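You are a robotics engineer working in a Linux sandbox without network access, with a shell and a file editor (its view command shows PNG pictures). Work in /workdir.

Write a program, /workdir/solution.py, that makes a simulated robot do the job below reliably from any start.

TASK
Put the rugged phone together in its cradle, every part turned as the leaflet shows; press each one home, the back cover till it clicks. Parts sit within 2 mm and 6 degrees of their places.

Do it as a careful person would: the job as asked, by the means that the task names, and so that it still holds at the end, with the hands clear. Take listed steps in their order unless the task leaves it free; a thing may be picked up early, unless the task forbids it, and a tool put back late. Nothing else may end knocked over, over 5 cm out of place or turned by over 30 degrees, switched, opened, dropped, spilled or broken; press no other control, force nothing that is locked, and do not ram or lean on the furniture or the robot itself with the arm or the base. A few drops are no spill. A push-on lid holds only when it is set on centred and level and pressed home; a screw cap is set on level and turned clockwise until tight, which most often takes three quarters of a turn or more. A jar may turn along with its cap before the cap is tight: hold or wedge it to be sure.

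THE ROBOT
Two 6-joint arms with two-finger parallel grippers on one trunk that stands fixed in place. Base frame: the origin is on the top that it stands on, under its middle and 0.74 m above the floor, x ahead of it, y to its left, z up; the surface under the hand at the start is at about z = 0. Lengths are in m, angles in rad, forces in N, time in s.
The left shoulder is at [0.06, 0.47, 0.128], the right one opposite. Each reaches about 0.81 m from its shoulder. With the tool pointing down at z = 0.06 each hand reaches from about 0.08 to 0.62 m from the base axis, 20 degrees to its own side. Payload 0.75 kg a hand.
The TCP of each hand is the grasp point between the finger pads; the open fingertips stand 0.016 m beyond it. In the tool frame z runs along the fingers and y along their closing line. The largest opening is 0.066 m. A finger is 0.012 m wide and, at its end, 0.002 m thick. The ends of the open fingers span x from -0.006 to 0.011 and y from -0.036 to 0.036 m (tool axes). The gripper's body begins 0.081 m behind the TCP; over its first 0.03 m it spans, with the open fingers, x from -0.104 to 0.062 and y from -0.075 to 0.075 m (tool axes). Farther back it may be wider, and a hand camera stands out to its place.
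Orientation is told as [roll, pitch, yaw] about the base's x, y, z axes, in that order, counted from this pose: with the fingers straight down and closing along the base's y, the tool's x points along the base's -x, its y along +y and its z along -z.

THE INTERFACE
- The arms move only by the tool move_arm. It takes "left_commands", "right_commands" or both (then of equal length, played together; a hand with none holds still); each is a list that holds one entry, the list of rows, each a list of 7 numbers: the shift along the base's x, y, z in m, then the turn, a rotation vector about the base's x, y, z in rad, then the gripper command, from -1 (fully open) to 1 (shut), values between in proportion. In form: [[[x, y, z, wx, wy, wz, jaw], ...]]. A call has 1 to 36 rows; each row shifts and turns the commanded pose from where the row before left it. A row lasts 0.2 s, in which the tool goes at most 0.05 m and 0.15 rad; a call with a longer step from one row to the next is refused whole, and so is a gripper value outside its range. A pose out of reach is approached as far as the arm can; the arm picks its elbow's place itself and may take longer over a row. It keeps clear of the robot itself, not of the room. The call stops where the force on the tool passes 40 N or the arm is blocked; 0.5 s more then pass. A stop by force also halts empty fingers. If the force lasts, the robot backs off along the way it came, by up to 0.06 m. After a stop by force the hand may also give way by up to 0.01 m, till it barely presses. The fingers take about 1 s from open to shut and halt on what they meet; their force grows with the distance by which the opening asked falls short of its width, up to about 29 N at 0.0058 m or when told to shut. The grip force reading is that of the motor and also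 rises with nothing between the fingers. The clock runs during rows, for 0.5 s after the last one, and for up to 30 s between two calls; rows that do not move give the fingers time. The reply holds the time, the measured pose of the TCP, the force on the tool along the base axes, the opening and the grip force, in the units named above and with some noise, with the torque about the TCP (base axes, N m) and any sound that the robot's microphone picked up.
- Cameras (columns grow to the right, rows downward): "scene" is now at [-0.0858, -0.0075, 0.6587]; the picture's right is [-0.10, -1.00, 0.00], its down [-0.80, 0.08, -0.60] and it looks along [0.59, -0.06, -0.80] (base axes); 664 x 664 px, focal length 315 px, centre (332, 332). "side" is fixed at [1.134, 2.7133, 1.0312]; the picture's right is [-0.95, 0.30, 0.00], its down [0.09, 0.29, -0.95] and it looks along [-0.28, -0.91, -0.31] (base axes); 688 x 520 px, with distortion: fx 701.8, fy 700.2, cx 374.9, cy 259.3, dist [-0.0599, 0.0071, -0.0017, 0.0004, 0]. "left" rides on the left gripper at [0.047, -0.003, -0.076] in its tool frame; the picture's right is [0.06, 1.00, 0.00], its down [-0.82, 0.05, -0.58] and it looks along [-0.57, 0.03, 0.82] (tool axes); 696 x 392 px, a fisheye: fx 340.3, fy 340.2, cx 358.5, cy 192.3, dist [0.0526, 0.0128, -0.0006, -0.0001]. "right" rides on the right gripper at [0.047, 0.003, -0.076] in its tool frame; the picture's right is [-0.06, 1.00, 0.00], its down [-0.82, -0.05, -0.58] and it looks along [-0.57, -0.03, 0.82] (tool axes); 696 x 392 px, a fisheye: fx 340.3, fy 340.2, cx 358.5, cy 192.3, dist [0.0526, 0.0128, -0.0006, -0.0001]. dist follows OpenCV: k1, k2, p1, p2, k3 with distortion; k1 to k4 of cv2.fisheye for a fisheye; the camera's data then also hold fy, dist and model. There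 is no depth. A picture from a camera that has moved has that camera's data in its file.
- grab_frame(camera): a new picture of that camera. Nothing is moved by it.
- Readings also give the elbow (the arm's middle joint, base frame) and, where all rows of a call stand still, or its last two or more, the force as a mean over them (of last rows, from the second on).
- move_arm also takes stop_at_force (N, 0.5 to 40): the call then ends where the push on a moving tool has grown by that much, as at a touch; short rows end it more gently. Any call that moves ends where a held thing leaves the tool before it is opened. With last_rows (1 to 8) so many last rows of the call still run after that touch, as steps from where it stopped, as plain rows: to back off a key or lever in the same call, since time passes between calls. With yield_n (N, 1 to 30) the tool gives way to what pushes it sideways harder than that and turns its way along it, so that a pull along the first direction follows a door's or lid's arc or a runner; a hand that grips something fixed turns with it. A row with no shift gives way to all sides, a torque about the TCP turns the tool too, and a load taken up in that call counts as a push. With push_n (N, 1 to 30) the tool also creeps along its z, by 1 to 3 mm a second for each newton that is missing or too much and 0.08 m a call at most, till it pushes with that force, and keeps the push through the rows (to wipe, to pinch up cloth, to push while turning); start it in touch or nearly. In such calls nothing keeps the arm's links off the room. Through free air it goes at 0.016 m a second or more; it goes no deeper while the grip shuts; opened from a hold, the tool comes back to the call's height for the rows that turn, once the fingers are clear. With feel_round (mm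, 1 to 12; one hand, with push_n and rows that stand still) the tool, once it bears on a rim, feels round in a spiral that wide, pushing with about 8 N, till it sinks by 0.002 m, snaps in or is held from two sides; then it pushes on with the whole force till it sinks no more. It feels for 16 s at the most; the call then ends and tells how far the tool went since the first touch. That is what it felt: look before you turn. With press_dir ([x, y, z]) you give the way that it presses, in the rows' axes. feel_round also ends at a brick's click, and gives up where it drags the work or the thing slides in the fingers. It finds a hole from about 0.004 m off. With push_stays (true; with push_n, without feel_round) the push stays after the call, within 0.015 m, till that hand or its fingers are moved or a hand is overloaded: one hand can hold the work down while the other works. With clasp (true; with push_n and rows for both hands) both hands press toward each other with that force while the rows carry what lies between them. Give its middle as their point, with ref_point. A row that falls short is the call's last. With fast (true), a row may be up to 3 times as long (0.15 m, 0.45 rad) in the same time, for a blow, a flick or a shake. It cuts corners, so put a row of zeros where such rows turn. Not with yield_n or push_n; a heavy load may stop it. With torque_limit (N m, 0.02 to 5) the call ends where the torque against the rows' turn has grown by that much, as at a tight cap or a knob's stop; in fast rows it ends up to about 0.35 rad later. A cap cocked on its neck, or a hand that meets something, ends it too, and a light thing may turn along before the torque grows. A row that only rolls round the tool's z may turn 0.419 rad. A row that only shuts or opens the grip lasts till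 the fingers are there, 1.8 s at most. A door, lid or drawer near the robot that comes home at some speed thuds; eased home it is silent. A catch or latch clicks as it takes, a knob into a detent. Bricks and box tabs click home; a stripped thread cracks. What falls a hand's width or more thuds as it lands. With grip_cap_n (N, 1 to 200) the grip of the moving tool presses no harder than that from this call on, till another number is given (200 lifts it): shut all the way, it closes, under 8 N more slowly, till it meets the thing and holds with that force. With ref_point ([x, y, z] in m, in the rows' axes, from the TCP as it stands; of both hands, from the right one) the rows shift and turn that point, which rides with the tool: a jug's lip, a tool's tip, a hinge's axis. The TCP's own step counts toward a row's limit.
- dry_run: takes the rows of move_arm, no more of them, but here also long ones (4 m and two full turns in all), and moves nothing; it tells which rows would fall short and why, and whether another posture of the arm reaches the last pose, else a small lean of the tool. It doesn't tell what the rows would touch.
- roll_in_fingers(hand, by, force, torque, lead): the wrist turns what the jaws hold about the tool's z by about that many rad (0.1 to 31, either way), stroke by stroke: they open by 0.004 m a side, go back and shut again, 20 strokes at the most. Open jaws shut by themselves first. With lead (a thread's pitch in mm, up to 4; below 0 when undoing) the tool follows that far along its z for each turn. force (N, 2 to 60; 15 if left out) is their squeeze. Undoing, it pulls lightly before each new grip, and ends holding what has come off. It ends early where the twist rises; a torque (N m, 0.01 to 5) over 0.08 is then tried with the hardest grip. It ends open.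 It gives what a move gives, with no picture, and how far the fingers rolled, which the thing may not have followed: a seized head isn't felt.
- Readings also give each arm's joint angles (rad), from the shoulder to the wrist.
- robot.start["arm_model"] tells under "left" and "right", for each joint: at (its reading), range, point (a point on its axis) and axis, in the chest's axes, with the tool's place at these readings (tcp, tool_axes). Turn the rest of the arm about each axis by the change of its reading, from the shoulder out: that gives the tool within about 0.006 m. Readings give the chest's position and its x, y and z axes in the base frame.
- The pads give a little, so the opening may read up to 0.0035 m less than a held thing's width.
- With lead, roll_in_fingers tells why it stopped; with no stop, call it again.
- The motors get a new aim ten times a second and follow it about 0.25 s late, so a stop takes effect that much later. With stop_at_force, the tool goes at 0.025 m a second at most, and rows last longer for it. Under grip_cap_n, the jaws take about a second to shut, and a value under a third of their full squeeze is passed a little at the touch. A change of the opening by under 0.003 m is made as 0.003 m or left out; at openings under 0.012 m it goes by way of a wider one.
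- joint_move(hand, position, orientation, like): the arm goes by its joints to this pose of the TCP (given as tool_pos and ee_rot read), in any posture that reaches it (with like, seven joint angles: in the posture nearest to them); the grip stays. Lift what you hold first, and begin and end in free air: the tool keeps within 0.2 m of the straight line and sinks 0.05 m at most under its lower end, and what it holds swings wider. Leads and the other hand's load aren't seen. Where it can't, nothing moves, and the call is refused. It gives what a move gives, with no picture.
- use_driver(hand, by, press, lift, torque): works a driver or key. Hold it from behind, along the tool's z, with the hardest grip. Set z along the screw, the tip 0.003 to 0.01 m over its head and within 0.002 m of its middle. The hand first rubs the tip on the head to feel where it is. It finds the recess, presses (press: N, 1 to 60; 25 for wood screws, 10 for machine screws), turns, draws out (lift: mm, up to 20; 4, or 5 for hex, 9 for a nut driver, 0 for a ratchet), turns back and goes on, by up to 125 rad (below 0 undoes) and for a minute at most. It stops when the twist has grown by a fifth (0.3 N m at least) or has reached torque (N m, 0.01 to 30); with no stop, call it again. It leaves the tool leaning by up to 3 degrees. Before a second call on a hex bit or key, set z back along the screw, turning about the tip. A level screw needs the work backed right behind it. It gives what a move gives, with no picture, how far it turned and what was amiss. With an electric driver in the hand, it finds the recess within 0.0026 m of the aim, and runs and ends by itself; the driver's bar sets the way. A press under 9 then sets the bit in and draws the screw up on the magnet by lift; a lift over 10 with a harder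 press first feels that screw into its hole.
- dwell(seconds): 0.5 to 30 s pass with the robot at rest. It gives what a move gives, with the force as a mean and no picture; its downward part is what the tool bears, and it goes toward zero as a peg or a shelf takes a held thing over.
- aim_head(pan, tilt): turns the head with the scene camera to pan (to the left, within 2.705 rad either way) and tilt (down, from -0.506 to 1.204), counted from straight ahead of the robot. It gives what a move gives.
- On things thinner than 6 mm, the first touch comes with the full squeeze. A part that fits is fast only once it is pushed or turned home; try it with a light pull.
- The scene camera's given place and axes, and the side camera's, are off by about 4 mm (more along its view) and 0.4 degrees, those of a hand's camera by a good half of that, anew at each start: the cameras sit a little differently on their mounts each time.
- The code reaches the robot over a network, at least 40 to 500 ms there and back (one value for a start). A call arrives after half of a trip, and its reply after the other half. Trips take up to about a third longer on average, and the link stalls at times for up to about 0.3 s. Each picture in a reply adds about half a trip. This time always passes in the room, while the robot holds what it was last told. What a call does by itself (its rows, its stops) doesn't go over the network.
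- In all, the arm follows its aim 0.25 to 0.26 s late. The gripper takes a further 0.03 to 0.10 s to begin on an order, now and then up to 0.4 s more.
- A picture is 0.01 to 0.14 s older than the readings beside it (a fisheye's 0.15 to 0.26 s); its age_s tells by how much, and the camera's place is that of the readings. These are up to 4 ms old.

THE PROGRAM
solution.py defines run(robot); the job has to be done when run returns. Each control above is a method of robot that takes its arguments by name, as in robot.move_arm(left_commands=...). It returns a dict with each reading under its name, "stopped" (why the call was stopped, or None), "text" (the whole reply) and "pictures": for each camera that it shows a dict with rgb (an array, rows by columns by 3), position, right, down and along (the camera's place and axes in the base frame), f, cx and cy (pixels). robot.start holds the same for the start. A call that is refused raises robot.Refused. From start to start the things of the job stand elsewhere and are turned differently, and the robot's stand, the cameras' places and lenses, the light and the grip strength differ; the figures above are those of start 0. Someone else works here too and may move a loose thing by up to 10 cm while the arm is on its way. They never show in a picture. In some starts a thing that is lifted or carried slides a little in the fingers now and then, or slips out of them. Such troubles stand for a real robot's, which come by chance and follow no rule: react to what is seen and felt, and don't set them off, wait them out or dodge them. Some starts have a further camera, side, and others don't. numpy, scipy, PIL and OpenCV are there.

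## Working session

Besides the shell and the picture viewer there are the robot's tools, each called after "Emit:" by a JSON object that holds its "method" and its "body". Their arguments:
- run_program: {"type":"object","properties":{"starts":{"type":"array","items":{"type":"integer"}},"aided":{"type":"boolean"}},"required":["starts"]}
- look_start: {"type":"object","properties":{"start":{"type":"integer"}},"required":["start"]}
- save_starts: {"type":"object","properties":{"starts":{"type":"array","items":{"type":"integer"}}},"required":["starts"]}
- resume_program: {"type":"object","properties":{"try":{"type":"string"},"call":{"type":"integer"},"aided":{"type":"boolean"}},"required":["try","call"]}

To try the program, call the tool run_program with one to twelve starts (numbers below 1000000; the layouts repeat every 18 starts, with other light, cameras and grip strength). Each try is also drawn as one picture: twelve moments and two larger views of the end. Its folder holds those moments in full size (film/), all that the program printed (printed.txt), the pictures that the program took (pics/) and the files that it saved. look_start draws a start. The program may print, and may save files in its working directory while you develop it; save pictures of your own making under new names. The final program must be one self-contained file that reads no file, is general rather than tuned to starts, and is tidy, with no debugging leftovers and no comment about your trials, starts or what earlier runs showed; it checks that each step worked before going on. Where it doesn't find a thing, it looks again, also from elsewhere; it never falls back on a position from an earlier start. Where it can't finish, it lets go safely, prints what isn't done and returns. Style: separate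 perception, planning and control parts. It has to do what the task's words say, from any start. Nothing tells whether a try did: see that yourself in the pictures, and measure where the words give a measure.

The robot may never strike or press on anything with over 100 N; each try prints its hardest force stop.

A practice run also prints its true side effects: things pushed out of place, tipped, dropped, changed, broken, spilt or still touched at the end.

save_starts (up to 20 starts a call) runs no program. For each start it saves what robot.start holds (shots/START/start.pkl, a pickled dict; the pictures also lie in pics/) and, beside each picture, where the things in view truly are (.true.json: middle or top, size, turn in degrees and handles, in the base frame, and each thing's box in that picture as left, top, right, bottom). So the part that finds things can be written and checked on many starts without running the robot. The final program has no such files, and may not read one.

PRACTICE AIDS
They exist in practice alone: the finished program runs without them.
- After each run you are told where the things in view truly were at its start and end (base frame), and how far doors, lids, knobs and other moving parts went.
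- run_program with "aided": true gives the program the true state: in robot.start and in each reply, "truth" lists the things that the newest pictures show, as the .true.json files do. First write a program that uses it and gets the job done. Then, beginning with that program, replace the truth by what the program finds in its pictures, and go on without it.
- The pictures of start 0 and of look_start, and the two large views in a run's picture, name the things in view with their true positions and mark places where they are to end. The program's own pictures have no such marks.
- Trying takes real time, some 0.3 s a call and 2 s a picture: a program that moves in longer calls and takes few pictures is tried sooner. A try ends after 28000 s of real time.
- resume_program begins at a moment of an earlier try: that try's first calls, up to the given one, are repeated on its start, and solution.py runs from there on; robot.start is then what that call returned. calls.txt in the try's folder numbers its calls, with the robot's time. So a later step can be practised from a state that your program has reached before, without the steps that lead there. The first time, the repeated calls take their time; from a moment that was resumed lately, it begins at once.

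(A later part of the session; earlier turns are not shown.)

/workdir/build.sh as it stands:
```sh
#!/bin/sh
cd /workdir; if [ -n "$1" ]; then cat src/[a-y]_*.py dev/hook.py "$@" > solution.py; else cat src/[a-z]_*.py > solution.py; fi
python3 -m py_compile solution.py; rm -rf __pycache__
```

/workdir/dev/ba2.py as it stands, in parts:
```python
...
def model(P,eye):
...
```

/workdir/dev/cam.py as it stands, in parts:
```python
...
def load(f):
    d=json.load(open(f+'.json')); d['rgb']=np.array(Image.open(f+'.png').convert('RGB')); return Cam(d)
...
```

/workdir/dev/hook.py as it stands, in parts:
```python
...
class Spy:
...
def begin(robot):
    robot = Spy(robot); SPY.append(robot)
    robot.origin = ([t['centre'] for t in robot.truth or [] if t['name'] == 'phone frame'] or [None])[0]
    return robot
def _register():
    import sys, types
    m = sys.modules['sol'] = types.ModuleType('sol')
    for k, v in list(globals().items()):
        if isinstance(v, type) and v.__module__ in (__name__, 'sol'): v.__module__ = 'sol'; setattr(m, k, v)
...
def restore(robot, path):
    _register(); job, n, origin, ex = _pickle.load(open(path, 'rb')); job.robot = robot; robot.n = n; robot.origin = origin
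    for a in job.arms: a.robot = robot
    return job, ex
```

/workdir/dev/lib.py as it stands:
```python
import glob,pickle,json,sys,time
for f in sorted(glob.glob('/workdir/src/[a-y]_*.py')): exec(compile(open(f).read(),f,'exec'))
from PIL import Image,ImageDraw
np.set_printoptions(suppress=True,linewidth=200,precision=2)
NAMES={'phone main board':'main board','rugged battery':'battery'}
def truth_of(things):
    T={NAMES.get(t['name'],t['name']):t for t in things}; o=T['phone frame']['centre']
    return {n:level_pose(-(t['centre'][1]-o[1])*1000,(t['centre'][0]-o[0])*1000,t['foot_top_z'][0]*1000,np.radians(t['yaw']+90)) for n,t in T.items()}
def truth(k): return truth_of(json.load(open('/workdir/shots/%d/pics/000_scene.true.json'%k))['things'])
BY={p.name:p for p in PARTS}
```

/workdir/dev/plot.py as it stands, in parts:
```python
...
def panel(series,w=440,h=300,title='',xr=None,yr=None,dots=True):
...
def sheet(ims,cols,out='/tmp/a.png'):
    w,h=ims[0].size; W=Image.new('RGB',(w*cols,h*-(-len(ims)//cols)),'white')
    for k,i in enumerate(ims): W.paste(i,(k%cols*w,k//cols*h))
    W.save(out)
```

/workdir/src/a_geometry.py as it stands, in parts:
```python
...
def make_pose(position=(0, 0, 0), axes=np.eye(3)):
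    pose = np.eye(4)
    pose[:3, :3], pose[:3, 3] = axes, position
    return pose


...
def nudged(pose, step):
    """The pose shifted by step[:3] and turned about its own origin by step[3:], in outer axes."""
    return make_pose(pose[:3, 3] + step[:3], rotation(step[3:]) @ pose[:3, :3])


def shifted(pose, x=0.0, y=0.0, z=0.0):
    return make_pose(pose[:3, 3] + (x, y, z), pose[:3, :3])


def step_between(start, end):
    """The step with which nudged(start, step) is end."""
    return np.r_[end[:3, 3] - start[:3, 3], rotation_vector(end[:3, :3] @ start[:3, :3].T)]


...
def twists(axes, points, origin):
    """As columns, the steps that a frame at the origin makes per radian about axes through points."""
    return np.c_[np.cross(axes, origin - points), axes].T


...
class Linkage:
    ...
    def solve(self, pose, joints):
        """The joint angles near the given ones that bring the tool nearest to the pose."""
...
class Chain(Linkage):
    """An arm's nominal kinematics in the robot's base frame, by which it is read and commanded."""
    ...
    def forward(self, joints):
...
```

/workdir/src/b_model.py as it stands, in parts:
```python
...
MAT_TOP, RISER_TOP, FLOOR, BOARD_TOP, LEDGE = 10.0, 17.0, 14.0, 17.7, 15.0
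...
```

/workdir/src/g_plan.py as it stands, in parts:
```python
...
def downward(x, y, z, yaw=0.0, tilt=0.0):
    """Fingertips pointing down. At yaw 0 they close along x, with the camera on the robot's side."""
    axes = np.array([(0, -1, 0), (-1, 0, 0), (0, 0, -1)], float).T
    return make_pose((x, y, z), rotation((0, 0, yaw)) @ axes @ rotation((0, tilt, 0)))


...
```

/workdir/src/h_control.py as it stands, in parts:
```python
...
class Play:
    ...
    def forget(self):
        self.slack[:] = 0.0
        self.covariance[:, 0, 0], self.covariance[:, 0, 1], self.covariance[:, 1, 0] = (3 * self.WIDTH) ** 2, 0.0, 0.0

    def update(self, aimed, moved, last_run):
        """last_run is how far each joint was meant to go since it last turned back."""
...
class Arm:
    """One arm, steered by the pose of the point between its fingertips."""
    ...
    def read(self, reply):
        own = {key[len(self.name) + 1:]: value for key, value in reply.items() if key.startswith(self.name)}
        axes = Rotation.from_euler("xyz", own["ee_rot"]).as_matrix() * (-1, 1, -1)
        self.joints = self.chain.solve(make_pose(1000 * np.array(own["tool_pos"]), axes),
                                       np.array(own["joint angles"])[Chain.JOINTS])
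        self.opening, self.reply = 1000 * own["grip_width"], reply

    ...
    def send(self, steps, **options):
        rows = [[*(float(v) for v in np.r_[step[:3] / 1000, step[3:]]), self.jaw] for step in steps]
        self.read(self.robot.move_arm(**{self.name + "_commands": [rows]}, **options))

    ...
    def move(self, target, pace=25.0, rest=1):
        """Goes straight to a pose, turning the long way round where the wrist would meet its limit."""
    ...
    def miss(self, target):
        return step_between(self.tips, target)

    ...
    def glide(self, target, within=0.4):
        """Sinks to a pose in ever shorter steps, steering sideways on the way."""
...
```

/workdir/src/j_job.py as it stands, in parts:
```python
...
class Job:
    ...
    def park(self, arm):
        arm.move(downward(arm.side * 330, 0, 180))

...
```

View /tmp/b.png

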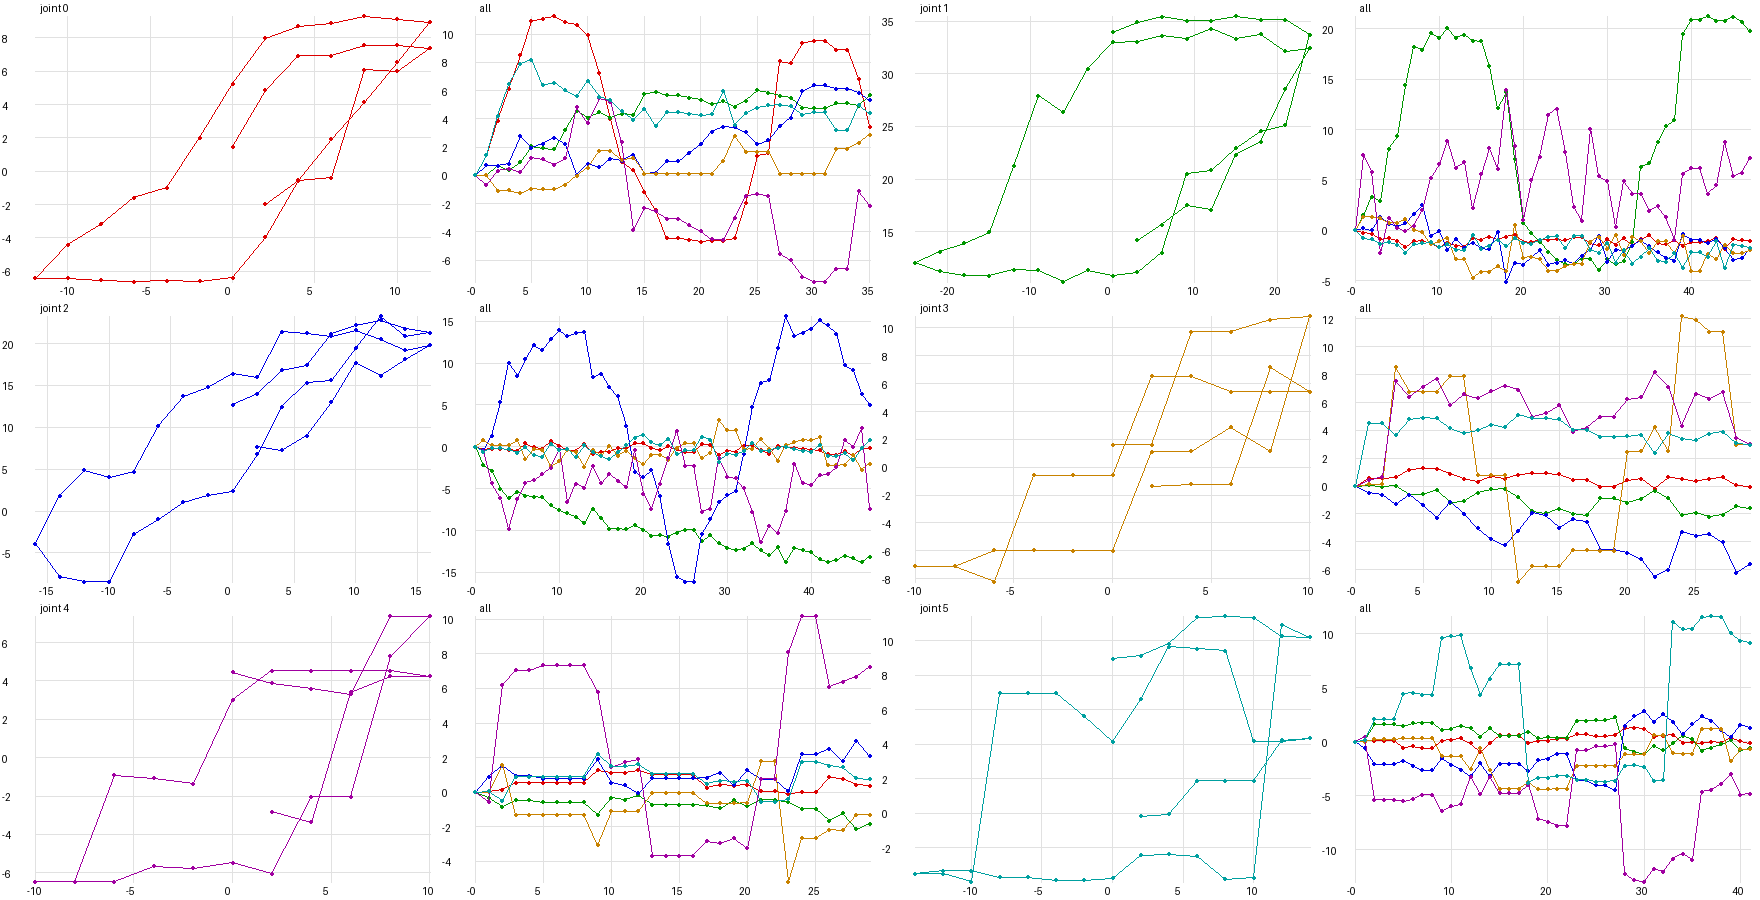

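View /tmp/a.png

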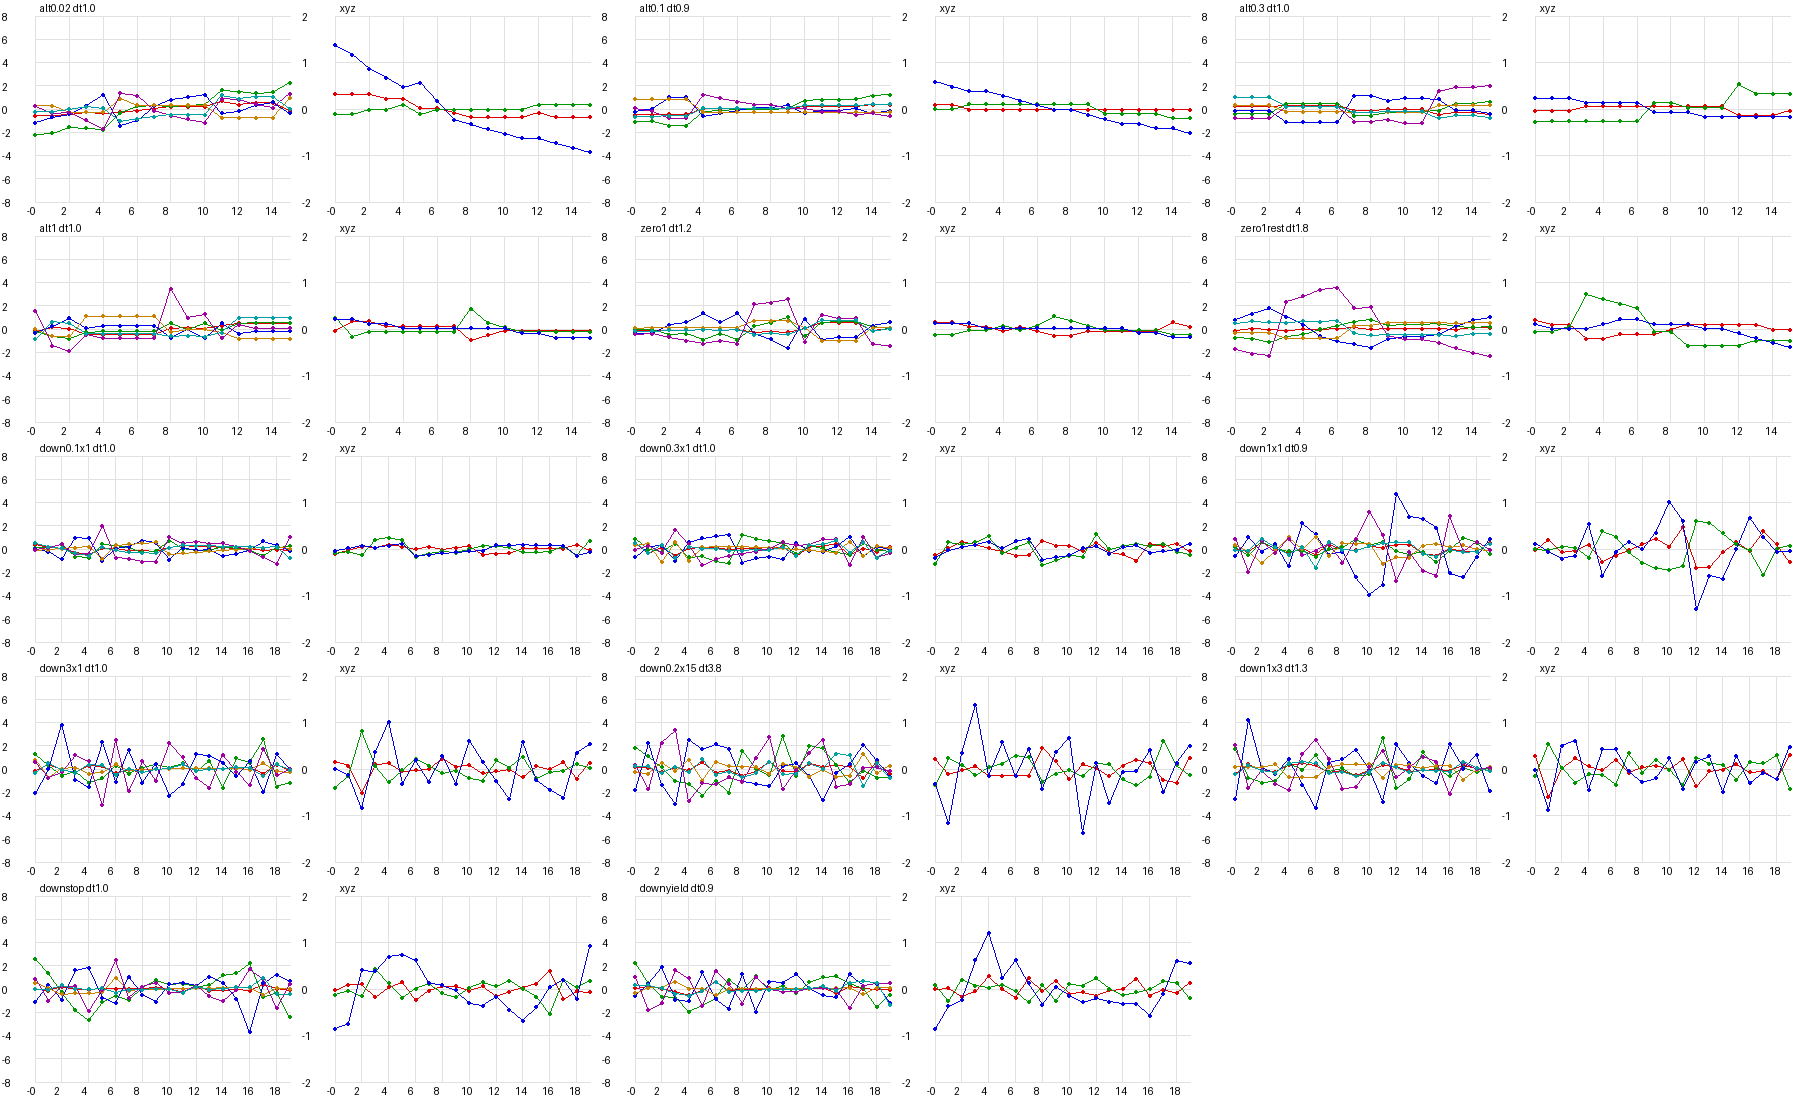

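```bash
cd /workdir; cat > dev/x6.py <<'EOF'
def run(robot):
    robot = Spy(robot); out = []
    try:
        a = Arm(robot, 'left', np.eye(4)); C = None
        def home():
            nonlocal C
            a.read(robot.joint_move(hand='left', position=[0.31, 0.08, 0.16], orientation=[0, 0, 0]))
            C = make_pose((310, 80, 160), np.diag([-1., 1, -1]))
            go('home', [(0, 0, -8)] * 10)
        def go(tag, rows, **k):
            nonlocal C
            rows = [np.r_[r, np.zeros(6 - len(r))] for r in rows]
            for r in rows: C = nudged(C, r)
            a.send(rows, **k); out.append((tag, a.chain.solve(C, a.joints), a.joints, C, a.chain.forward(a.joints)[0], np.array(a.reply['left_joint angles'])[Chain.JOINTS], a.reply['time']))
        for rep in range(2):
            home()
            for k in range(70): go('down%d' % rep, [(0, 0, -0.4)])
        for k in range(60): go('in', [(-0.16, 0.26, 0)])
        for k in range(60): go('out', [(0.16, -0.26, 0)])
        home()
        for k in range(12):
            go('up', [(0, 0, 5)] * 4); go('again', [(0, 0, -5)] * 3 + [(0, 0, -1)] * 5 + [(0,)])
        for k in range(24):
            go('up', [(0.25, 0, 5)] + [(0, 0, 5)] * 3); go('walk', [(0, 0, -5)] * 3 + [(0, 0, -1)] * 5 + [(0,)])
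    except Exception: print(_tb.format_exc())
    _pickle.dump(out, open('out.pkl', 'wb'))
EOF
./build.sh dev/x6.py
```

```text
(no output)
```

Emit:
{"method": "run_program", "body": {"starts": [0], "aided": true}}

```text
start 0: the program ran to its end; ended at 409 s after 338 calls; force stops 0; side effects: none; picture: runs/014_start0/film.png
truly, at the start (base frame, m): phone main board middle [0.43, 0.185, 0.02], turned -82.0 degrees; earpiece middle [0.295, 0.245, 0.021], turned -15.0 degrees; earphone socket middle [0.27, -0.14, 0.021], turned -76.0 degrees; loudspeaker middle [0.34, -0.13, 0.021], turned -20.0 degrees; coin motor middle [0.43, -0.075, 0.021], turned -90.0 degrees; rugged battery middle [0.44, -0.005, 0.021], turned -85.0 degrees; shield can middle [0.455, 0.115, 0.02], turned -100.0 degrees; card reader middle [0.43, 0.065, 0.02], turned -78.0 degrees; storage module middle [0.45, 0.245, 0.02], turned -10.0 degrees; main camera middle [0.33, 0.17, 0.022], turned -75.0 degrees; wide camera middle [0.37, 0.235, 0.022], turned -102.0 degrees; front camera middle [0.265, 0.18, 0.021], turned -70.0 degrees; charging board middle [0.435, -0.135, 0.021], turned -100.0 degrees; back cover middle [0.332, -0.258, 0.02], turned -179.0 degrees; phone frame middle [0.31, 0.02, 0.014], turned -90.0 degrees; phone work board middle [0.355, 0.02, 0.009], turned -90.0 degrees
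truly, at the end (base frame, m): phone main board middle [0.43, 0.185, 0.02], turned -82.0 degrees; earpiece middle [0.295, 0.245, 0.021], turned -15.0 degrees; earphone socket middle [0.27, -0.14, 0.021], turned -76.0 degrees; loudspeaker middle [0.34, -0.13, 0.021], turned -20.0 degrees; coin motor middle [0.43, -0.075, 0.021], turned -90.0 degrees; rugged battery middle [0.44, -0.005, 0.021], turned -85.0 degrees; shield can middle [0.455, 0.115, 0.02], turned -100.0 degrees; card reader middle [0.43, 0.065, 0.02], turned -78.0 degrees; storage module middle [0.45, 0.245, 0.02], turned -10.0 degrees; main camera middle [0.33, 0.17, 0.022], turned -75.0 degrees; wide camera middle [0.37, 0.235, 0.022], turned -102.0 degrees; front camera middle [0.265, 0.18, 0.021], turned -70.0 degrees; charging board middle [0.435, -0.135, 0.021], turned -100.0 degrees; back cover middle [0.332, -0.258, 0.02], turned -179.0 degrees; phone frame middle [0.31, 0.02, 0.014], turned -90.0 degrees; phone work board middle [0.355, 0.02, 0.009], turned -90.0 degrees
```

```bash
cd /workdir/dev; cat > an14.py <<'EOF'
import pickle,sys
from plot import *
from scipy.spatial.transform import Rotation as R
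o=pickle.load(open(sys.argv[1]+'/out.pkl','rb')); ims=[]
for tag in dict.fromkeys(r[0] for r in o):
    if tag in('home','up'): continue
    S=[r for r in o if r[0]==tag]; qc=np.array([r[1] for r in S])*1000; q=np.array([r[2] for r in S])*1000; n=np.arange(len(S))
    e=np.array([r[4][:3,3]-r[3][:3,3] for r in S])
    ims.append(panel([(n,q[:,k]-qc[:,k],k) for k in (0,1,2,4)],450,240,title=tag+' q-qc  dq '+str(np.round(qc[-1]-qc[0]))))
    ims.append(panel([(n,q[:,k]-q[0,k],k) for k in (0,1,2,4)],450,240,title='q'))
    ims.append(panel([(n,e[:,k]-e[:,k].mean()) for k in range(3)],450,240,title='xyz err '+str(e.mean(0).round(1))))
sheet(ims,3)
EOF
python3 an14.py ../runs/014_start0
```

```text
(no output)
```

View /tmp/a.png

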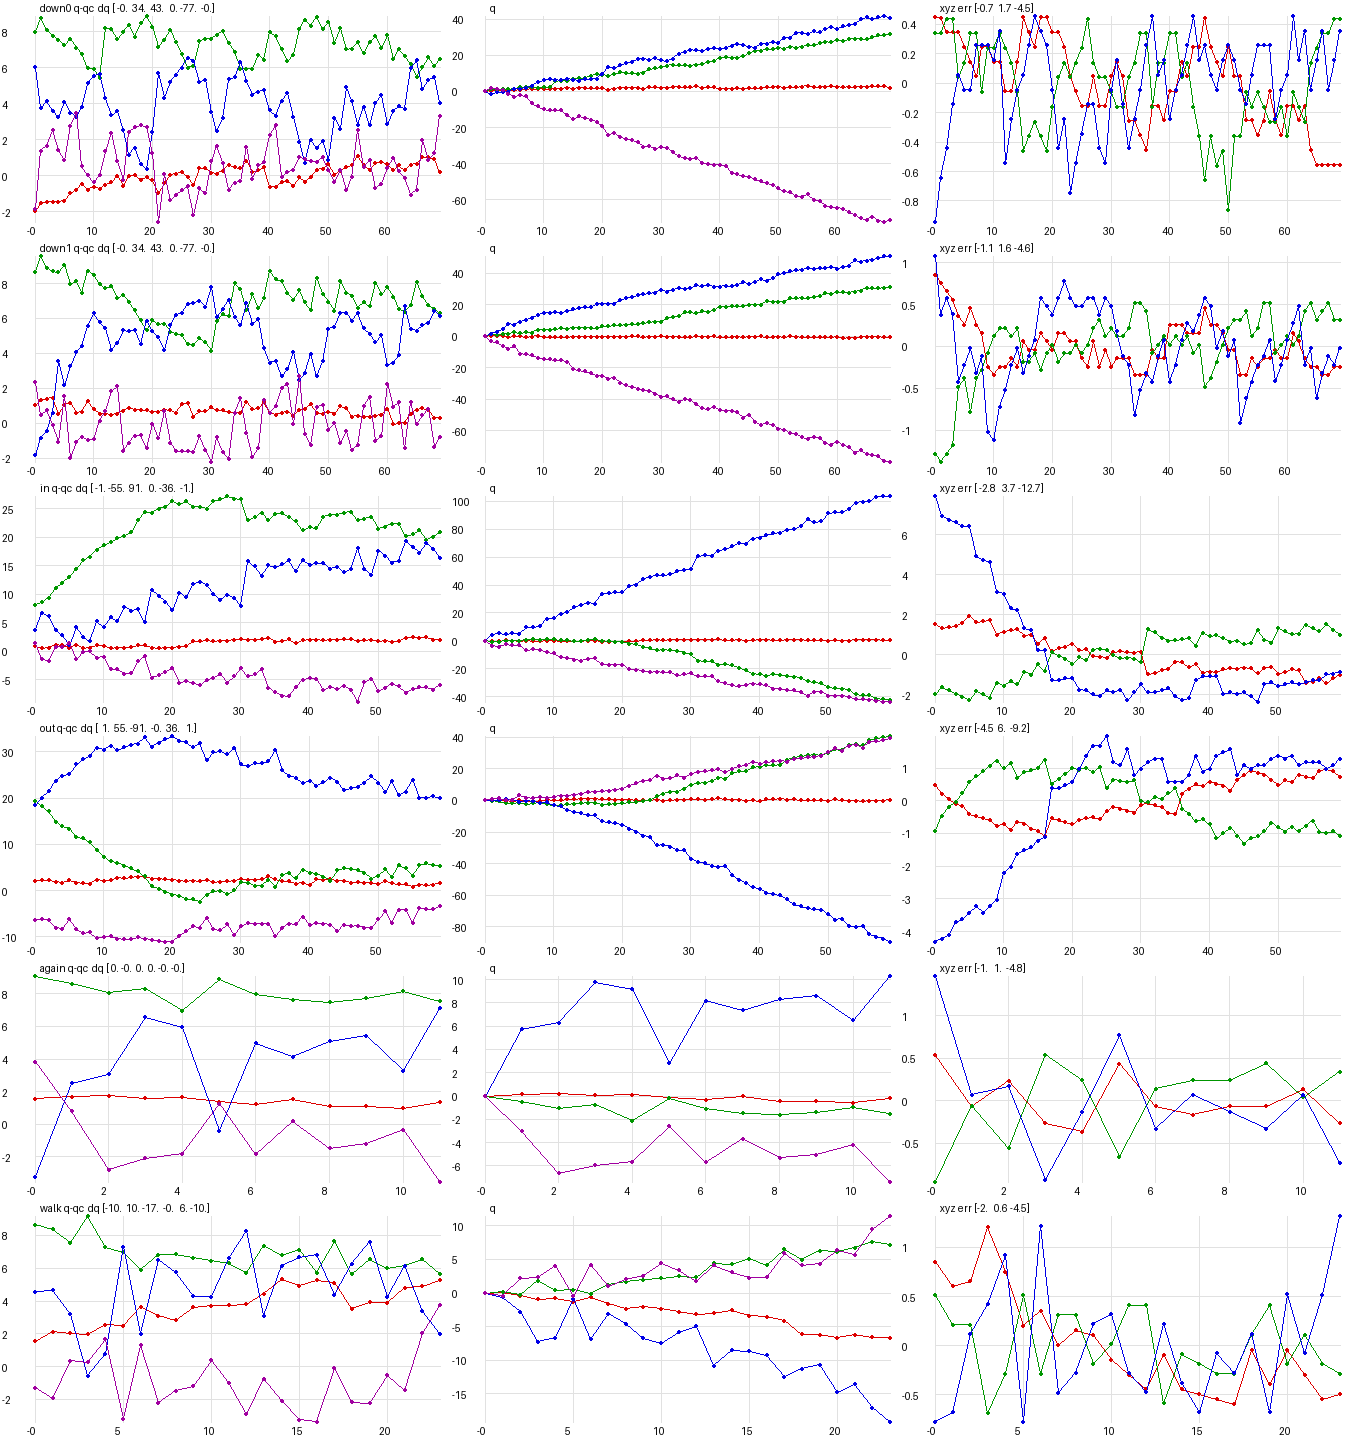

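```bash
cd /workdir
cat > dev/x7.py <<'EOF'
def run(robot):
    robot = begin(robot); out = []
    try:
        job, _ = restore(robot, '/workdir/runs/013_start0/cp52.pkl')
        for a in job.arms:
            a.read(robot.start)
        for a in job.arms:
            a.jaw = 1.0
            for x, y, yaw in ((40, -10, 0), (0, 15, 1.4)):
                T = downward(a.side * x, y, FLOOR, a.side * yaw)
                a.move(shifted(T, z=30)); a.move(shifted(T, z=14), pace=8); a.glide(shifted(T, z=3))
                C = a.chain.forward(a.joints)[0]; qc = a.joints.copy(); S = []
                def go(rows):
                    nonlocal C
                    for r in rows: C = nudged(C, r)
                    a.send(rows + [np.zeros(6)] * 3); r = a.reply
                    S.append((a.chain.solve(C, a.joints), a.joints, np.r_[r[a.name + '_mean force'], r[a.name + '_ft_torque']], a.miss(T), a.model.forward(a.joints)[0]))
                for k in range(12): go([np.array([0, 0, -1.5, 0, 0, 0.])])
                for d in ((1, 0), (0, 1)):
                    for s in (1, 1, 1, -1, -1, -1, -1, -1, -1, 1, 1, 1): go([np.array([d[0] * 3. * s, d[1] * 3. * s, 0, 0, 0, 0])])
                for k in range(14): go([np.array([0, 0, 2., 0, 0, 0.])])
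                out.append((a.name, a.chain, S)); a.play.forget(); a.move(shifted(T, z=30))
            job.park(a)
    except Exception: print(_tb.format_exc())
    _register(); _pickle.dump([(n, vars(c), S) for n, c, S in out], open('out.pkl', 'wb'))
EOF
./build.sh dev/x7.py
```

```text
(no output)
```

Emit:
{"method": "resume_program", "body": {"try": "013_start0", "call": 52, "aided": true}}

```text
start 0: the program ran to its end; ended at 501 s after 235 calls; force stops 0; side effects: none; picture: runs/015_start0/film.png
truly, at the start (base frame, m): phone main board middle [0.43, 0.185, 0.02], turned -82.0 degrees; earpiece middle [0.295, 0.245, 0.021], turned -15.0 degrees; earphone socket middle [0.27, -0.14, 0.021], turned -76.0 degrees; loudspeaker middle [0.34, -0.13, 0.021], turned -20.0 degrees; coin motor middle [0.43, -0.075, 0.021], turned -90.0 degrees; rugged battery middle [0.44, -0.005, 0.021], turned -85.0 degrees; shield can middle [0.455, 0.115, 0.02], turned -100.0 degrees; card reader middle [0.43, 0.065, 0.02], turned -78.0 degrees; storage module middle [0.45, 0.245, 0.02], turned -10.0 degrees; main camera middle [0.33, 0.17, 0.022], turned -75.0 degrees; wide camera middle [0.37, 0.235, 0.022], turned -102.0 degrees; front camera middle [0.265, 0.18, 0.021], turned -70.0 degrees; charging board middle [0.435, -0.135, 0.021], turned -100.0 degrees; back cover middle [0.332, -0.258, 0.02], turned -179.0 degrees; phone frame middle [0.31, 0.02, 0.014], turned -90.0 degrees; phone work board middle [0.355, 0.02, 0.009], turned -90.0 degrees
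truly, at the end (base frame, m): phone main board middle [0.431, 0.185, 0.02], turned -82.0 degrees; earpiece middle [0.296, 0.245, 0.021], turned -15.0 degrees; earphone socket middle [0.271, -0.14, 0.021], turned -76.0 degrees; loudspeaker middle [0.341, -0.13, 0.021], turned -20.0 degrees; coin motor middle [0.431, -0.075, 0.021], turned -90.0 degrees; rugged battery middle [0.441, -0.005, 0.021], turned -85.0 degrees; shield can middle [0.456, 0.115, 0.02], turned -100.0 degrees; card reader middle [0.431, 0.065, 0.02], turned -78.0 degrees; storage module middle [0.451, 0.245, 0.02], turned -10.0 degrees; main camera middle [0.331, 0.17, 0.022], turned -75.0 degrees; wide camera middle [0.371, 0.235, 0.022], turned -102.0 degrees; front camera middle [0.266, 0.18, 0.021], turned -70.0 degrees; charging board middle [0.436, -0.135, 0.021], turned -100.0 degrees; back cover middle [0.333, -0.258, 0.02], turned -179.0 degrees; yellow small plug middle [0.256, 0.401, 0.009], turned 90.0 degrees; blue flat plug middle [0.263, 0.439, 0.009], turned 90.0 degrees
```

```bash
cd /workdir/dev; cat > an15.py <<'EOF'
from lib import *
from plot import *
o=pickle.load(open(sys.argv[1]+'/out.pkl','rb')); ims=[]
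for n,c,S in o:
    ch=Chain.__new__(Chain); ch.__dict__.update(c); X=[];Y=[]
    for qc,q,W,m,T in S:
        P,ax,pt=ch.forward(q); J=twists(ax,pt,P[:3,3]); J[:3]/=1000; Y.append(J.T@W); X.append((qc-q)*1000)
    X=np.array(X);Y=np.array(Y)
    for j in (0,1,2,3,4): ims.append(panel([(X[:,j],Y[:,j],j)],300,220,title='%s joint %d'%(n,j)))
    ims.append(panel([([s[3][2] for s in S],[s[2][2] for s in S])],300,220,title='Fz vs zmiss'))
    if len(ims)==6:
        for qc,q,W,m,T in S: print(W,m*[1,1,1,57,57,57],(qc-q)*1000)
sheet(ims,6)
EOF
python3 an15.py ../runs/015_start0
```

```text
[-0.78  2.01  0.53  0.04  0.05  0.02] [ 1.55  0.1  -0.09  0.5  -0.21  0.35] [-0.12 -2.07  3.61  0.03 -1.54 -0.18]
[-0.15  1.15  0.91  0.04  0.04 -0.01] [ 1.12 -0.09  0.02  0.5  -0.1   0.35] [ 0.2  -0.35  5.74 -1.   -3.66  0.44]
[-0.59  1.77  4.32  0.09  0.03 -0.03] [ 1.08 -0.31  0.22  0.38  0.02  0.36] [ 0.23  2.92  4.85 -0.14 -3.3   0.06]
[-1.1   2.44  6.52  0.07  0.03 -0.02] [ 0.98 -0.41  0.32  0.38  0.02  0.36] [ 0.3   4.55  7.16 -0.07 -7.24 -0.03]
[-1.6   3.63  9.26  0.13  0.08 -0.02] [ 0.78 -0.51  0.32  0.38  0.02  0.36] [  0.26   6.08  10.01   0.01 -11.62  -0.24]
[-1.98  3.77 10.57  0.09  0.08  0.01] [ 0.54 -0.64  0.33  0.26  0.13  0.36] [ -0.11   9.31   9.91   0.88 -12.02  -1.05]
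[-1.73  4.22 14.24  0.21  0.12 -0.02] [ 0.54 -0.73  0.43  0.26  0.13  0.36] [  0.07  11.26  11.68   0.95 -15.74  -1.03]
[-2.05  5.02 15.58  0.21  0.14  0.02] [ 0.54 -0.83  0.43  0.26  0.13  0.36] [  0.25  13.37  13.54   1.02 -19.7   -1.01]
[-3.37  7.17 16.83  0.24  0.17  0.  ] [ 0.54 -0.83  0.43  0.26  0.13  0.36] [  0.25  15.65  15.09   1.09 -23.53  -1.16]
[-3.89  7.62 18.45  0.2   0.18  0.  ] [ 0.54 -0.83  0.43  0.26  0.13  0.36] [  0.25  17.95  16.61   1.16 -27.35  -1.32]
[-4.51  8.56 20.76  0.3   0.21 -0.05] [ 0.32 -0.75  0.43  0.2   0.18  0.36] [ -0.32  20.75  17.28   1.64 -29.43  -2.19]
[-4.42  8.82 21.54  0.26  0.23 -0.09] [ 0.29 -0.74  0.44  0.2   0.3   0.36] [  0.09  24.15  16.85   0.6  -30.68  -1.43]
[-6.09 10.41 21.61  0.22  0.16 -0.05] [ 0.29 -0.74  0.44  0.2   0.3   0.36] [ -5.29  28.91   8.37   0.5  -26.79  -6.64]
[-8.99 14.21 22.36  0.15  0.1   0.04] [ 0.3  -0.72  0.44  0.26  0.29  0.47] [-10.25  33.38   0.35  -0.57 -23.64  -9.04]
[-11.14  16.08  22.95   0.12   0.07   0.06] [ 0.21 -0.77  0.42  0.5   0.01  0.64] [-15.14  33.59  -0.24  -1.69 -29.54 -10.52]
[-8.25 12.35 23.19  0.27  0.19 -0.06] [ 0.21 -0.85  0.43  0.56  0.01  0.64] [ -9.29  28.24   9.29  -2.53 -34.41  -4.49]
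[-5.39  9.25 22.22  0.28  0.24 -0.04] [ 0.15 -0.89  0.43  0.38  0.18  0.64] [ -4.44  25.96  13.48  -1.26 -32.38  -0.18]
[-4.46  8.31 22.55  0.29  0.2  -0.13] [ 0.15 -0.83  0.45  0.2   0.46  0.53] [  0.77  25.27  14.85  -1.09 -27.32   3.01]
[-3.36  7.78 20.78  0.25  0.24 -0.14] [ 0.12 -0.87  0.44  0.03  0.52  0.48] [  5.27  22.04  20.69   1.34 -27.68   5.44]
[-1.04  5.85 19.19  0.21  0.17 -0.13] [ 0.11 -0.86  0.35 -0.32  0.74  0.27] [  9.21  21.99  21.32   5.08 -21.83   3.88]
[ 0.07  4.44 18.71  0.17  0.19 -0.13] [ 0.03 -0.88  0.36 -0.45  0.97  0.1 ] [ 14.73  20.18  24.57   4.96 -18.89   6.45]
[-1.18  6.89 18.22  0.08  0.15 -0.07] [ 0.02 -0.92  0.36 -0.56  0.97  0.05] [  8.5   25.35  15.41   6.86 -13.71  -1.43]
[-3.83  9.35 19.19  0.03  0.1  -0.05] [ 0.06 -0.89  0.35 -0.45  0.86  0.04] [  3.4   28.34  10.07   5.91 -13.91  -6.08]
[-5.34 10.22 19.63  0.06  0.12  0.05] [-0.01 -0.84  0.35 -0.27  0.8   0.15] [ -1.19  31.31   4.69   3.39 -13.75  -7.55]
[-3.02  5.63 20.4   0.22  0.24  0.03] [-0.01 -0.92  0.36 -0.21  0.86  0.26] [ -3.74  23.68  18.25   1.91 -19.26  -7.67]
[-1.41  2.99 18.98  0.17  0.21  0.01] [-0.04 -0.96  0.38 -0.45  1.25  0.28] [ -7.05  21.22  22.67   1.96 -13.06 -10.93]
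[-0.22 -0.32 16.91  0.09  0.14  0.06] [-0.06 -0.97  0.3  -0.57  1.64  0.4 ] [ -9.62  18.29  28.19  -0.04  -8.56 -10.59]
[-1.6   2.31 16.    0.03  0.11  0.02] [-0.06 -0.97  0.3  -0.57  1.64  0.4 ] [-6.23 25.83 14.83 -0.13 -2.85 -6.96]
[-3.73  6.92 17.93  0.04  0.11 -0.02] [-0.04 -0.91  0.38 -0.27  1.31  0.39] [-2.35 28.41  9.82 -1.7  -8.24 -2.5 ]
[-5.26  9.91 19.76  0.    0.13 -0.06] [-0.09 -0.97  0.36 -0.04  0.86  0.32] [  0.77  30.     6.89  -1.12 -15.9   -0.75]
[-7.22 13.41 21.48  0.11  0.14 -0.08] [-0.17 -0.96  0.44  0.08  0.46  0.37] [  3.16  32.73   1.57   0.78 -20.49   1.83]
[-8.68 16.78 22.97  0.13  0.12 -0.09] [-0.13 -0.94  0.42  0.26  0.01  0.36] [  5.79  35.07  -2.78   2.24 -27.     3.84]
[-8.67 17.27 23.23  0.16  0.1  -0.02] [-2.58 -2.24  0.41  0.26 -0.21  0.11] [  7.8   32.1    2.15   4.43 -32.39   0.9 ]
[-4.79 10.57 22.21  0.32  0.2  -0.01] [-2.54 -2.35  0.42  0.2   0.02  0.12] [  5.3   26.81  11.71   3.3  -32.6   -1.27]
[-3.41  7.56 20.15  0.28  0.17 -0.01] [-2.63 -2.26  0.34  0.08  0.3   0.12] [  2.13  22.62  19.66   2.59 -30.92  -4.22]
[-2.63  5.48 19.61  0.22  0.19  0.  ] [-2.7  -2.32  0.36 -0.22  0.8   0.14] [ -1.09  21.5   21.8    2.54 -21.53  -7.33]
[-1.93  4.56 17.63  0.17  0.13 -0.03] [-2.7  -2.32  0.36 -0.22  0.8   0.14] [ -1.09  18.39  19.83   2.45 -16.46  -7.12]
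[-2.03  4.02 15.42  0.11  0.1  -0.03] [-2.7  -2.32  0.36 -0.22  0.8   0.14] [ -1.09  15.31  17.82   2.35 -11.37  -6.91]
[-1.32  2.95 12.75  0.03  0.05 -0.01] [-2.7  -2.32  0.26 -0.22  0.8   0.14] [-1.09 12.4  15.88  2.26 -6.53 -6.71]
[-0.97  2.1   9.19 -0.02  0.    0.04] [-2.7  -2.32  0.26 -0.22  0.8   0.14] [-1.09  9.38 13.78  2.17 -1.4  -6.51]
[-0.1   0.92  8.27  0.02 -0.01  0.02] [-2.7  -2.32  0.26 -0.22  0.8   0.14] [-1.09  6.39 11.63  2.08  3.74 -6.3 ]
[ 0.76 -0.71  4.94 -0.04 -0.04  0.  ] [-2.57 -2.22  0.15 -0.22  0.69  0.14] [-1.56  2.92 10.71  3.1   6.38 -7.07]
[ 0.12  0.01  3.57 -0.06 -0.04  0.04] [-1.67 -1.5   0.04 -0.04  0.41  0.13] [-1.83 -0.21  9.23  2.84  5.17 -7.16]
[ 0.46 -0.09  2.35 -0.05 -0.03  0.02] [-0.6  -0.97 -0.07  0.14  0.19  0.13] [-1.33 -2.57  6.37  2.02  5.42 -6.2 ]
[-0.25  0.62  1.02 -0.04 -0.02 -0.01] [ 0.73  0.17 -0.09  0.38 -0.21  0.13] [-1.91 -5.48  4.1   1.87  2.55 -6.62]
[-0.63  0.97  0.3  -0.05 -0.02  0.02] [ 1.63  0.48 -0.01  0.5  -0.49  0.24] [-1.84 -9.22  2.91  2.58  2.08 -4.71]
[-1.32  1.97 -0.29 -0.02 -0.03  0.02] [ 2.69  1.32 -0.22  0.68 -0.66  0.24] [ -1.68 -10.35  -1.79   1.23   3.81  -3.82]
[-0.71  1.43 -0.77 -0.04 -0.02  0.02] [ 3.36  1.83 -0.43  0.8  -0.88  0.24] [ -1.99 -13.24  -3.4    1.4    3.85  -4.05]
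[-0.91  1.49 -1.08 -0.03 -0.01  0.01] [ 3.55  2.04 -1.65  0.92 -1.16  0.23] [ -2.5  -17.03   0.23   2.16  -1.31  -4.86]
[-0.82  0.8  -1.22 -0.04 -0.05  0.  ] [ 3.89  2.16 -2.66  1.03 -1.27  0.23] [ -2.02 -19.09   0.09   1.3   -1.86  -3.95]
```

View /tmp/a.png

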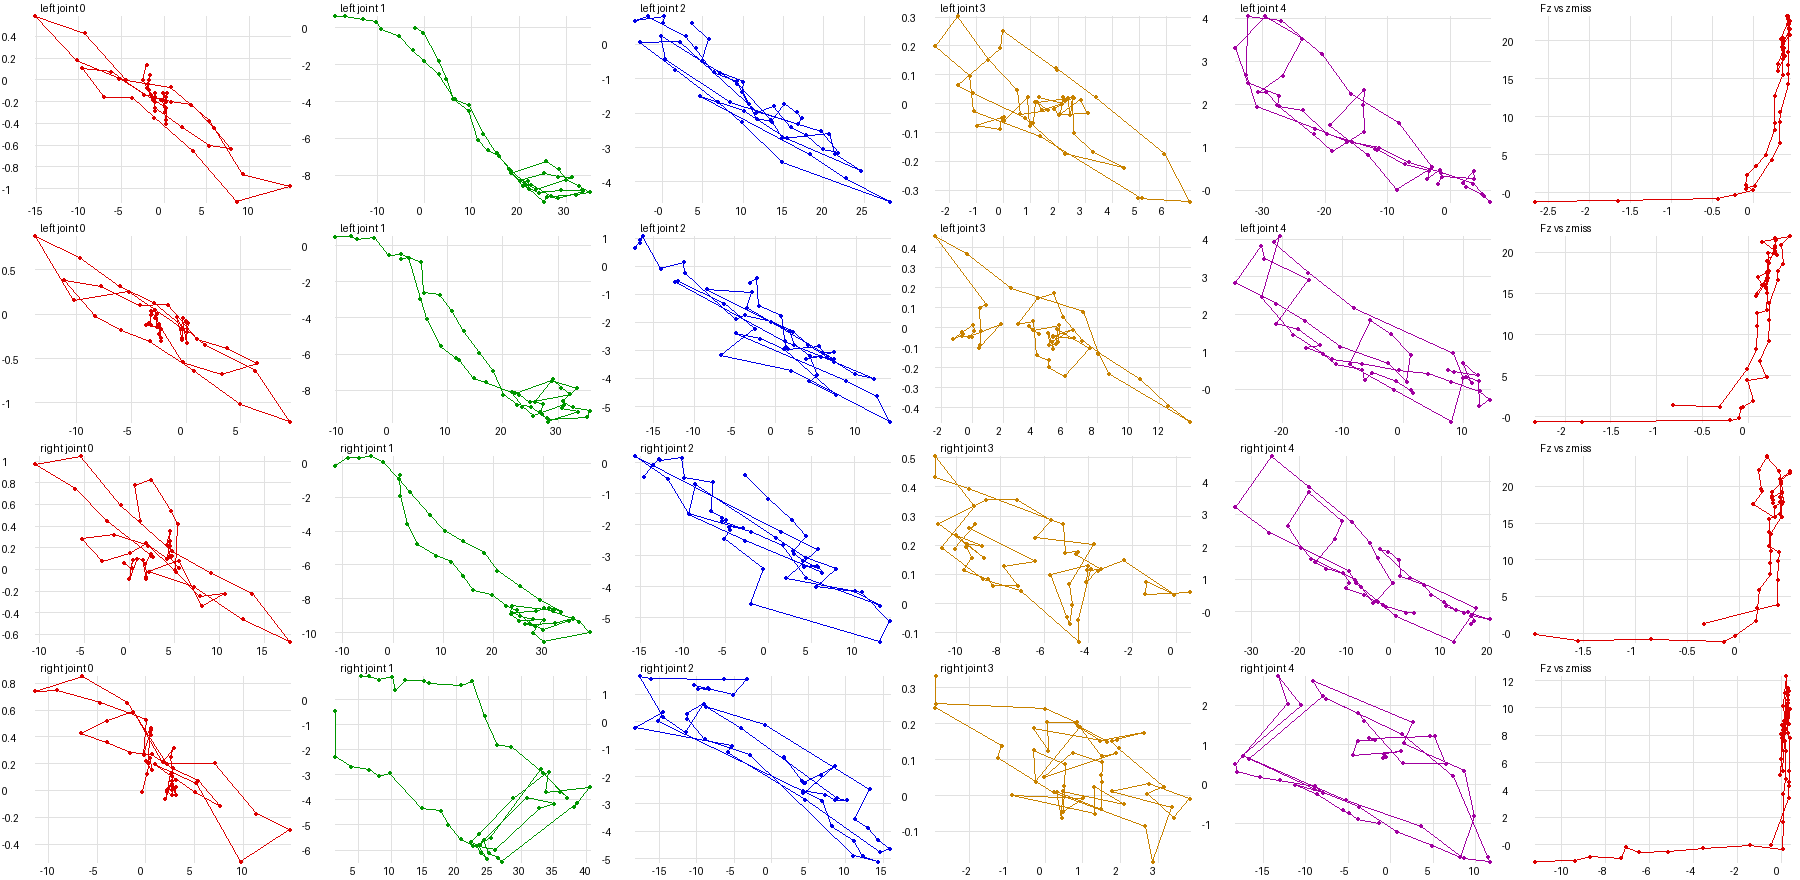

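```bash
cd /workdir
cat > dev/x8.py <<'EOF'
def run(robot):
    robot = Spy(robot); out = []
    try:
        a = Arm(robot, 'left', np.eye(4)); C = None
        def home():
            nonlocal C
            a.read(robot.joint_move(hand='left', position=[0.31, 0.08, 0.12], orientation=[0, 0, 0]))
            C = make_pose((310, 80, 120), np.diag([-1., 1, -1]))
            go('home', [(0, 0, -8)] * 5 + [(0, 0, 4)] + [(0,)] * 5)
        def go(tag, rows, **k):
            nonlocal C
            rows = [np.r_[r, np.zeros(6 - len(r))] for r in rows]
            for r in rows: C = nudged(C, r)
            a.send(rows, **k); out.append((tag, a.chain.solve(C, a.joints), a.joints, C, a.chain.forward(a.joints)[0], np.array(a.reply['left_joint angles'])[Chain.JOINTS], a.reply['time']))
        def jstep(j, d):
            q = a.chain.solve(C, a.joints); q[j] += d / 1000; return step_between(C, a.chain.forward(q)[0])
        Y = np.array([0, 0, 0, 0, 0, 0.04]); Z = np.array([0, 0, 0.5, 0, 0, 0])
        for tag, after in (('plain', []), ('yaw', [Y, -Y]), ('shake', [Z, -Z] * 3)):
            home()
            for k in range(44): go(tag, [jstep(4, 1.5 if k < 22 else -1.5)] + after)
        home()
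        for k in range(30): go('yawonly', [Y, -Y])
        for k in range(30): go('tiny', [(0, 0, 0, 0, 0, 1e-4 * (-1) ** k)])
        home()
        for k in range(30): go('shoulder', [jstep(1, -1.0 if k < 15 else 1.0)])
    except Exception: print(_tb.format_exc())
    _pickle.dump(out, open('out.pkl', 'wb'))
EOF
./build.sh dev/x8.py
```

```text
(no output)
```

Emit:
{"method": "run_program", "body": {"starts": [0], "aided": true}}

```text
start 0: the program ran to its end; ended at 311 s after 232 calls; force stops 0; side effects: none; picture: runs/016_start0/film.png
truly, at the start (base frame, m): phone main board middle [0.43, 0.185, 0.02], turned -82.0 degrees; earpiece middle [0.295, 0.245, 0.021], turned -15.0 degrees; earphone socket middle [0.27, -0.14, 0.021], turned -76.0 degrees; loudspeaker middle [0.34, -0.13, 0.021], turned -20.0 degrees; coin motor middle [0.43, -0.075, 0.021], turned -90.0 degrees; rugged battery middle [0.44, -0.005, 0.021], turned -85.0 degrees; shield can middle [0.455, 0.115, 0.02], turned -100.0 degrees; card reader middle [0.43, 0.065, 0.02], turned -78.0 degrees; storage module middle [0.45, 0.245, 0.02], turned -10.0 degrees; main camera middle [0.33, 0.17, 0.022], turned -75.0 degrees; wide camera middle [0.37, 0.235, 0.022], turned -102.0 degrees; front camera middle [0.265, 0.18, 0.021], turned -70.0 degrees; charging board middle [0.435, -0.135, 0.021], turned -100.0 degrees; back cover middle [0.332, -0.258, 0.02], turned -179.0 degrees; phone frame middle [0.31, 0.02, 0.014], turned -90.0 degrees; phone work board middle [0.355, 0.02, 0.009], turned -90.0 degrees
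truly, at the end (base frame, m): phone main board middle [0.43, 0.185, 0.02], turned -82.0 degrees; earpiece middle [0.295, 0.245, 0.021], turned -15.0 degrees; earphone socket middle [0.27, -0.14, 0.021], turned -76.0 degrees; loudspeaker middle [0.34, -0.13, 0.021], turned -20.0 degrees; coin motor middle [0.43, -0.075, 0.021], turned -90.0 degrees; rugged battery middle [0.44, -0.005, 0.021], turned -85.0 degrees; shield can middle [0.455, 0.115, 0.02], turned -100.0 degrees; card reader middle [0.43, 0.065, 0.02], turned -78.0 degrees; storage module middle [0.45, 0.245, 0.02], turned -10.0 degrees; main camera middle [0.33, 0.17, 0.022], turned -75.0 degrees; wide camera middle [0.37, 0.235, 0.022], turned -102.0 degrees; front camera middle [0.265, 0.18, 0.021], turned -70.0 degrees; charging board middle [0.435, -0.135, 0.021], turned -100.0 degrees; back cover middle [0.332, -0.258, 0.02], turned -179.0 degrees; phone frame middle [0.31, 0.02, 0.014], turned -90.0 degrees; phone work board middle [0.355, 0.02, 0.009], turned -90.0 degrees
```

```bash
cd /workdir/dev; cat > an16.py <<'EOF'
from lib import *
from plot import *
o=pickle.load(open(sys.argv[1]+'/out.pkl','rb')); ims=[]
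for tag in dict.fromkeys(r[0] for r in o):
    if tag in('home','up'): continue
    S=[r for r in o if r[0]==tag]; qc=np.array([r[1] for r in S])*1000; q=np.array([r[2] for r in S])*1000; n=np.arange(len(S))
    e=np.array([step_between(r[3],r[4]) for r in S]); p=np.array([r[4][:3,3] for r in S])
    ims.append(panel([(n,q[:,k]-q[0,k],k) for k in range(6)]+[(n,qc[:,4]-qc[0,4],7)],450,240,title=tag+' q'))
    ims.append(panel([(n,e[:,k]*1000) for k in range(3,6)],450,240,title='rot err'))
    ims.append(panel([(n,p[:,k]-p[0,k]) for k in range(3)],450,240,title='xyz'))
sheet(ims,3)
EOF
python3 an16.py ../runs/016_start0
```

```text
(no output)
```

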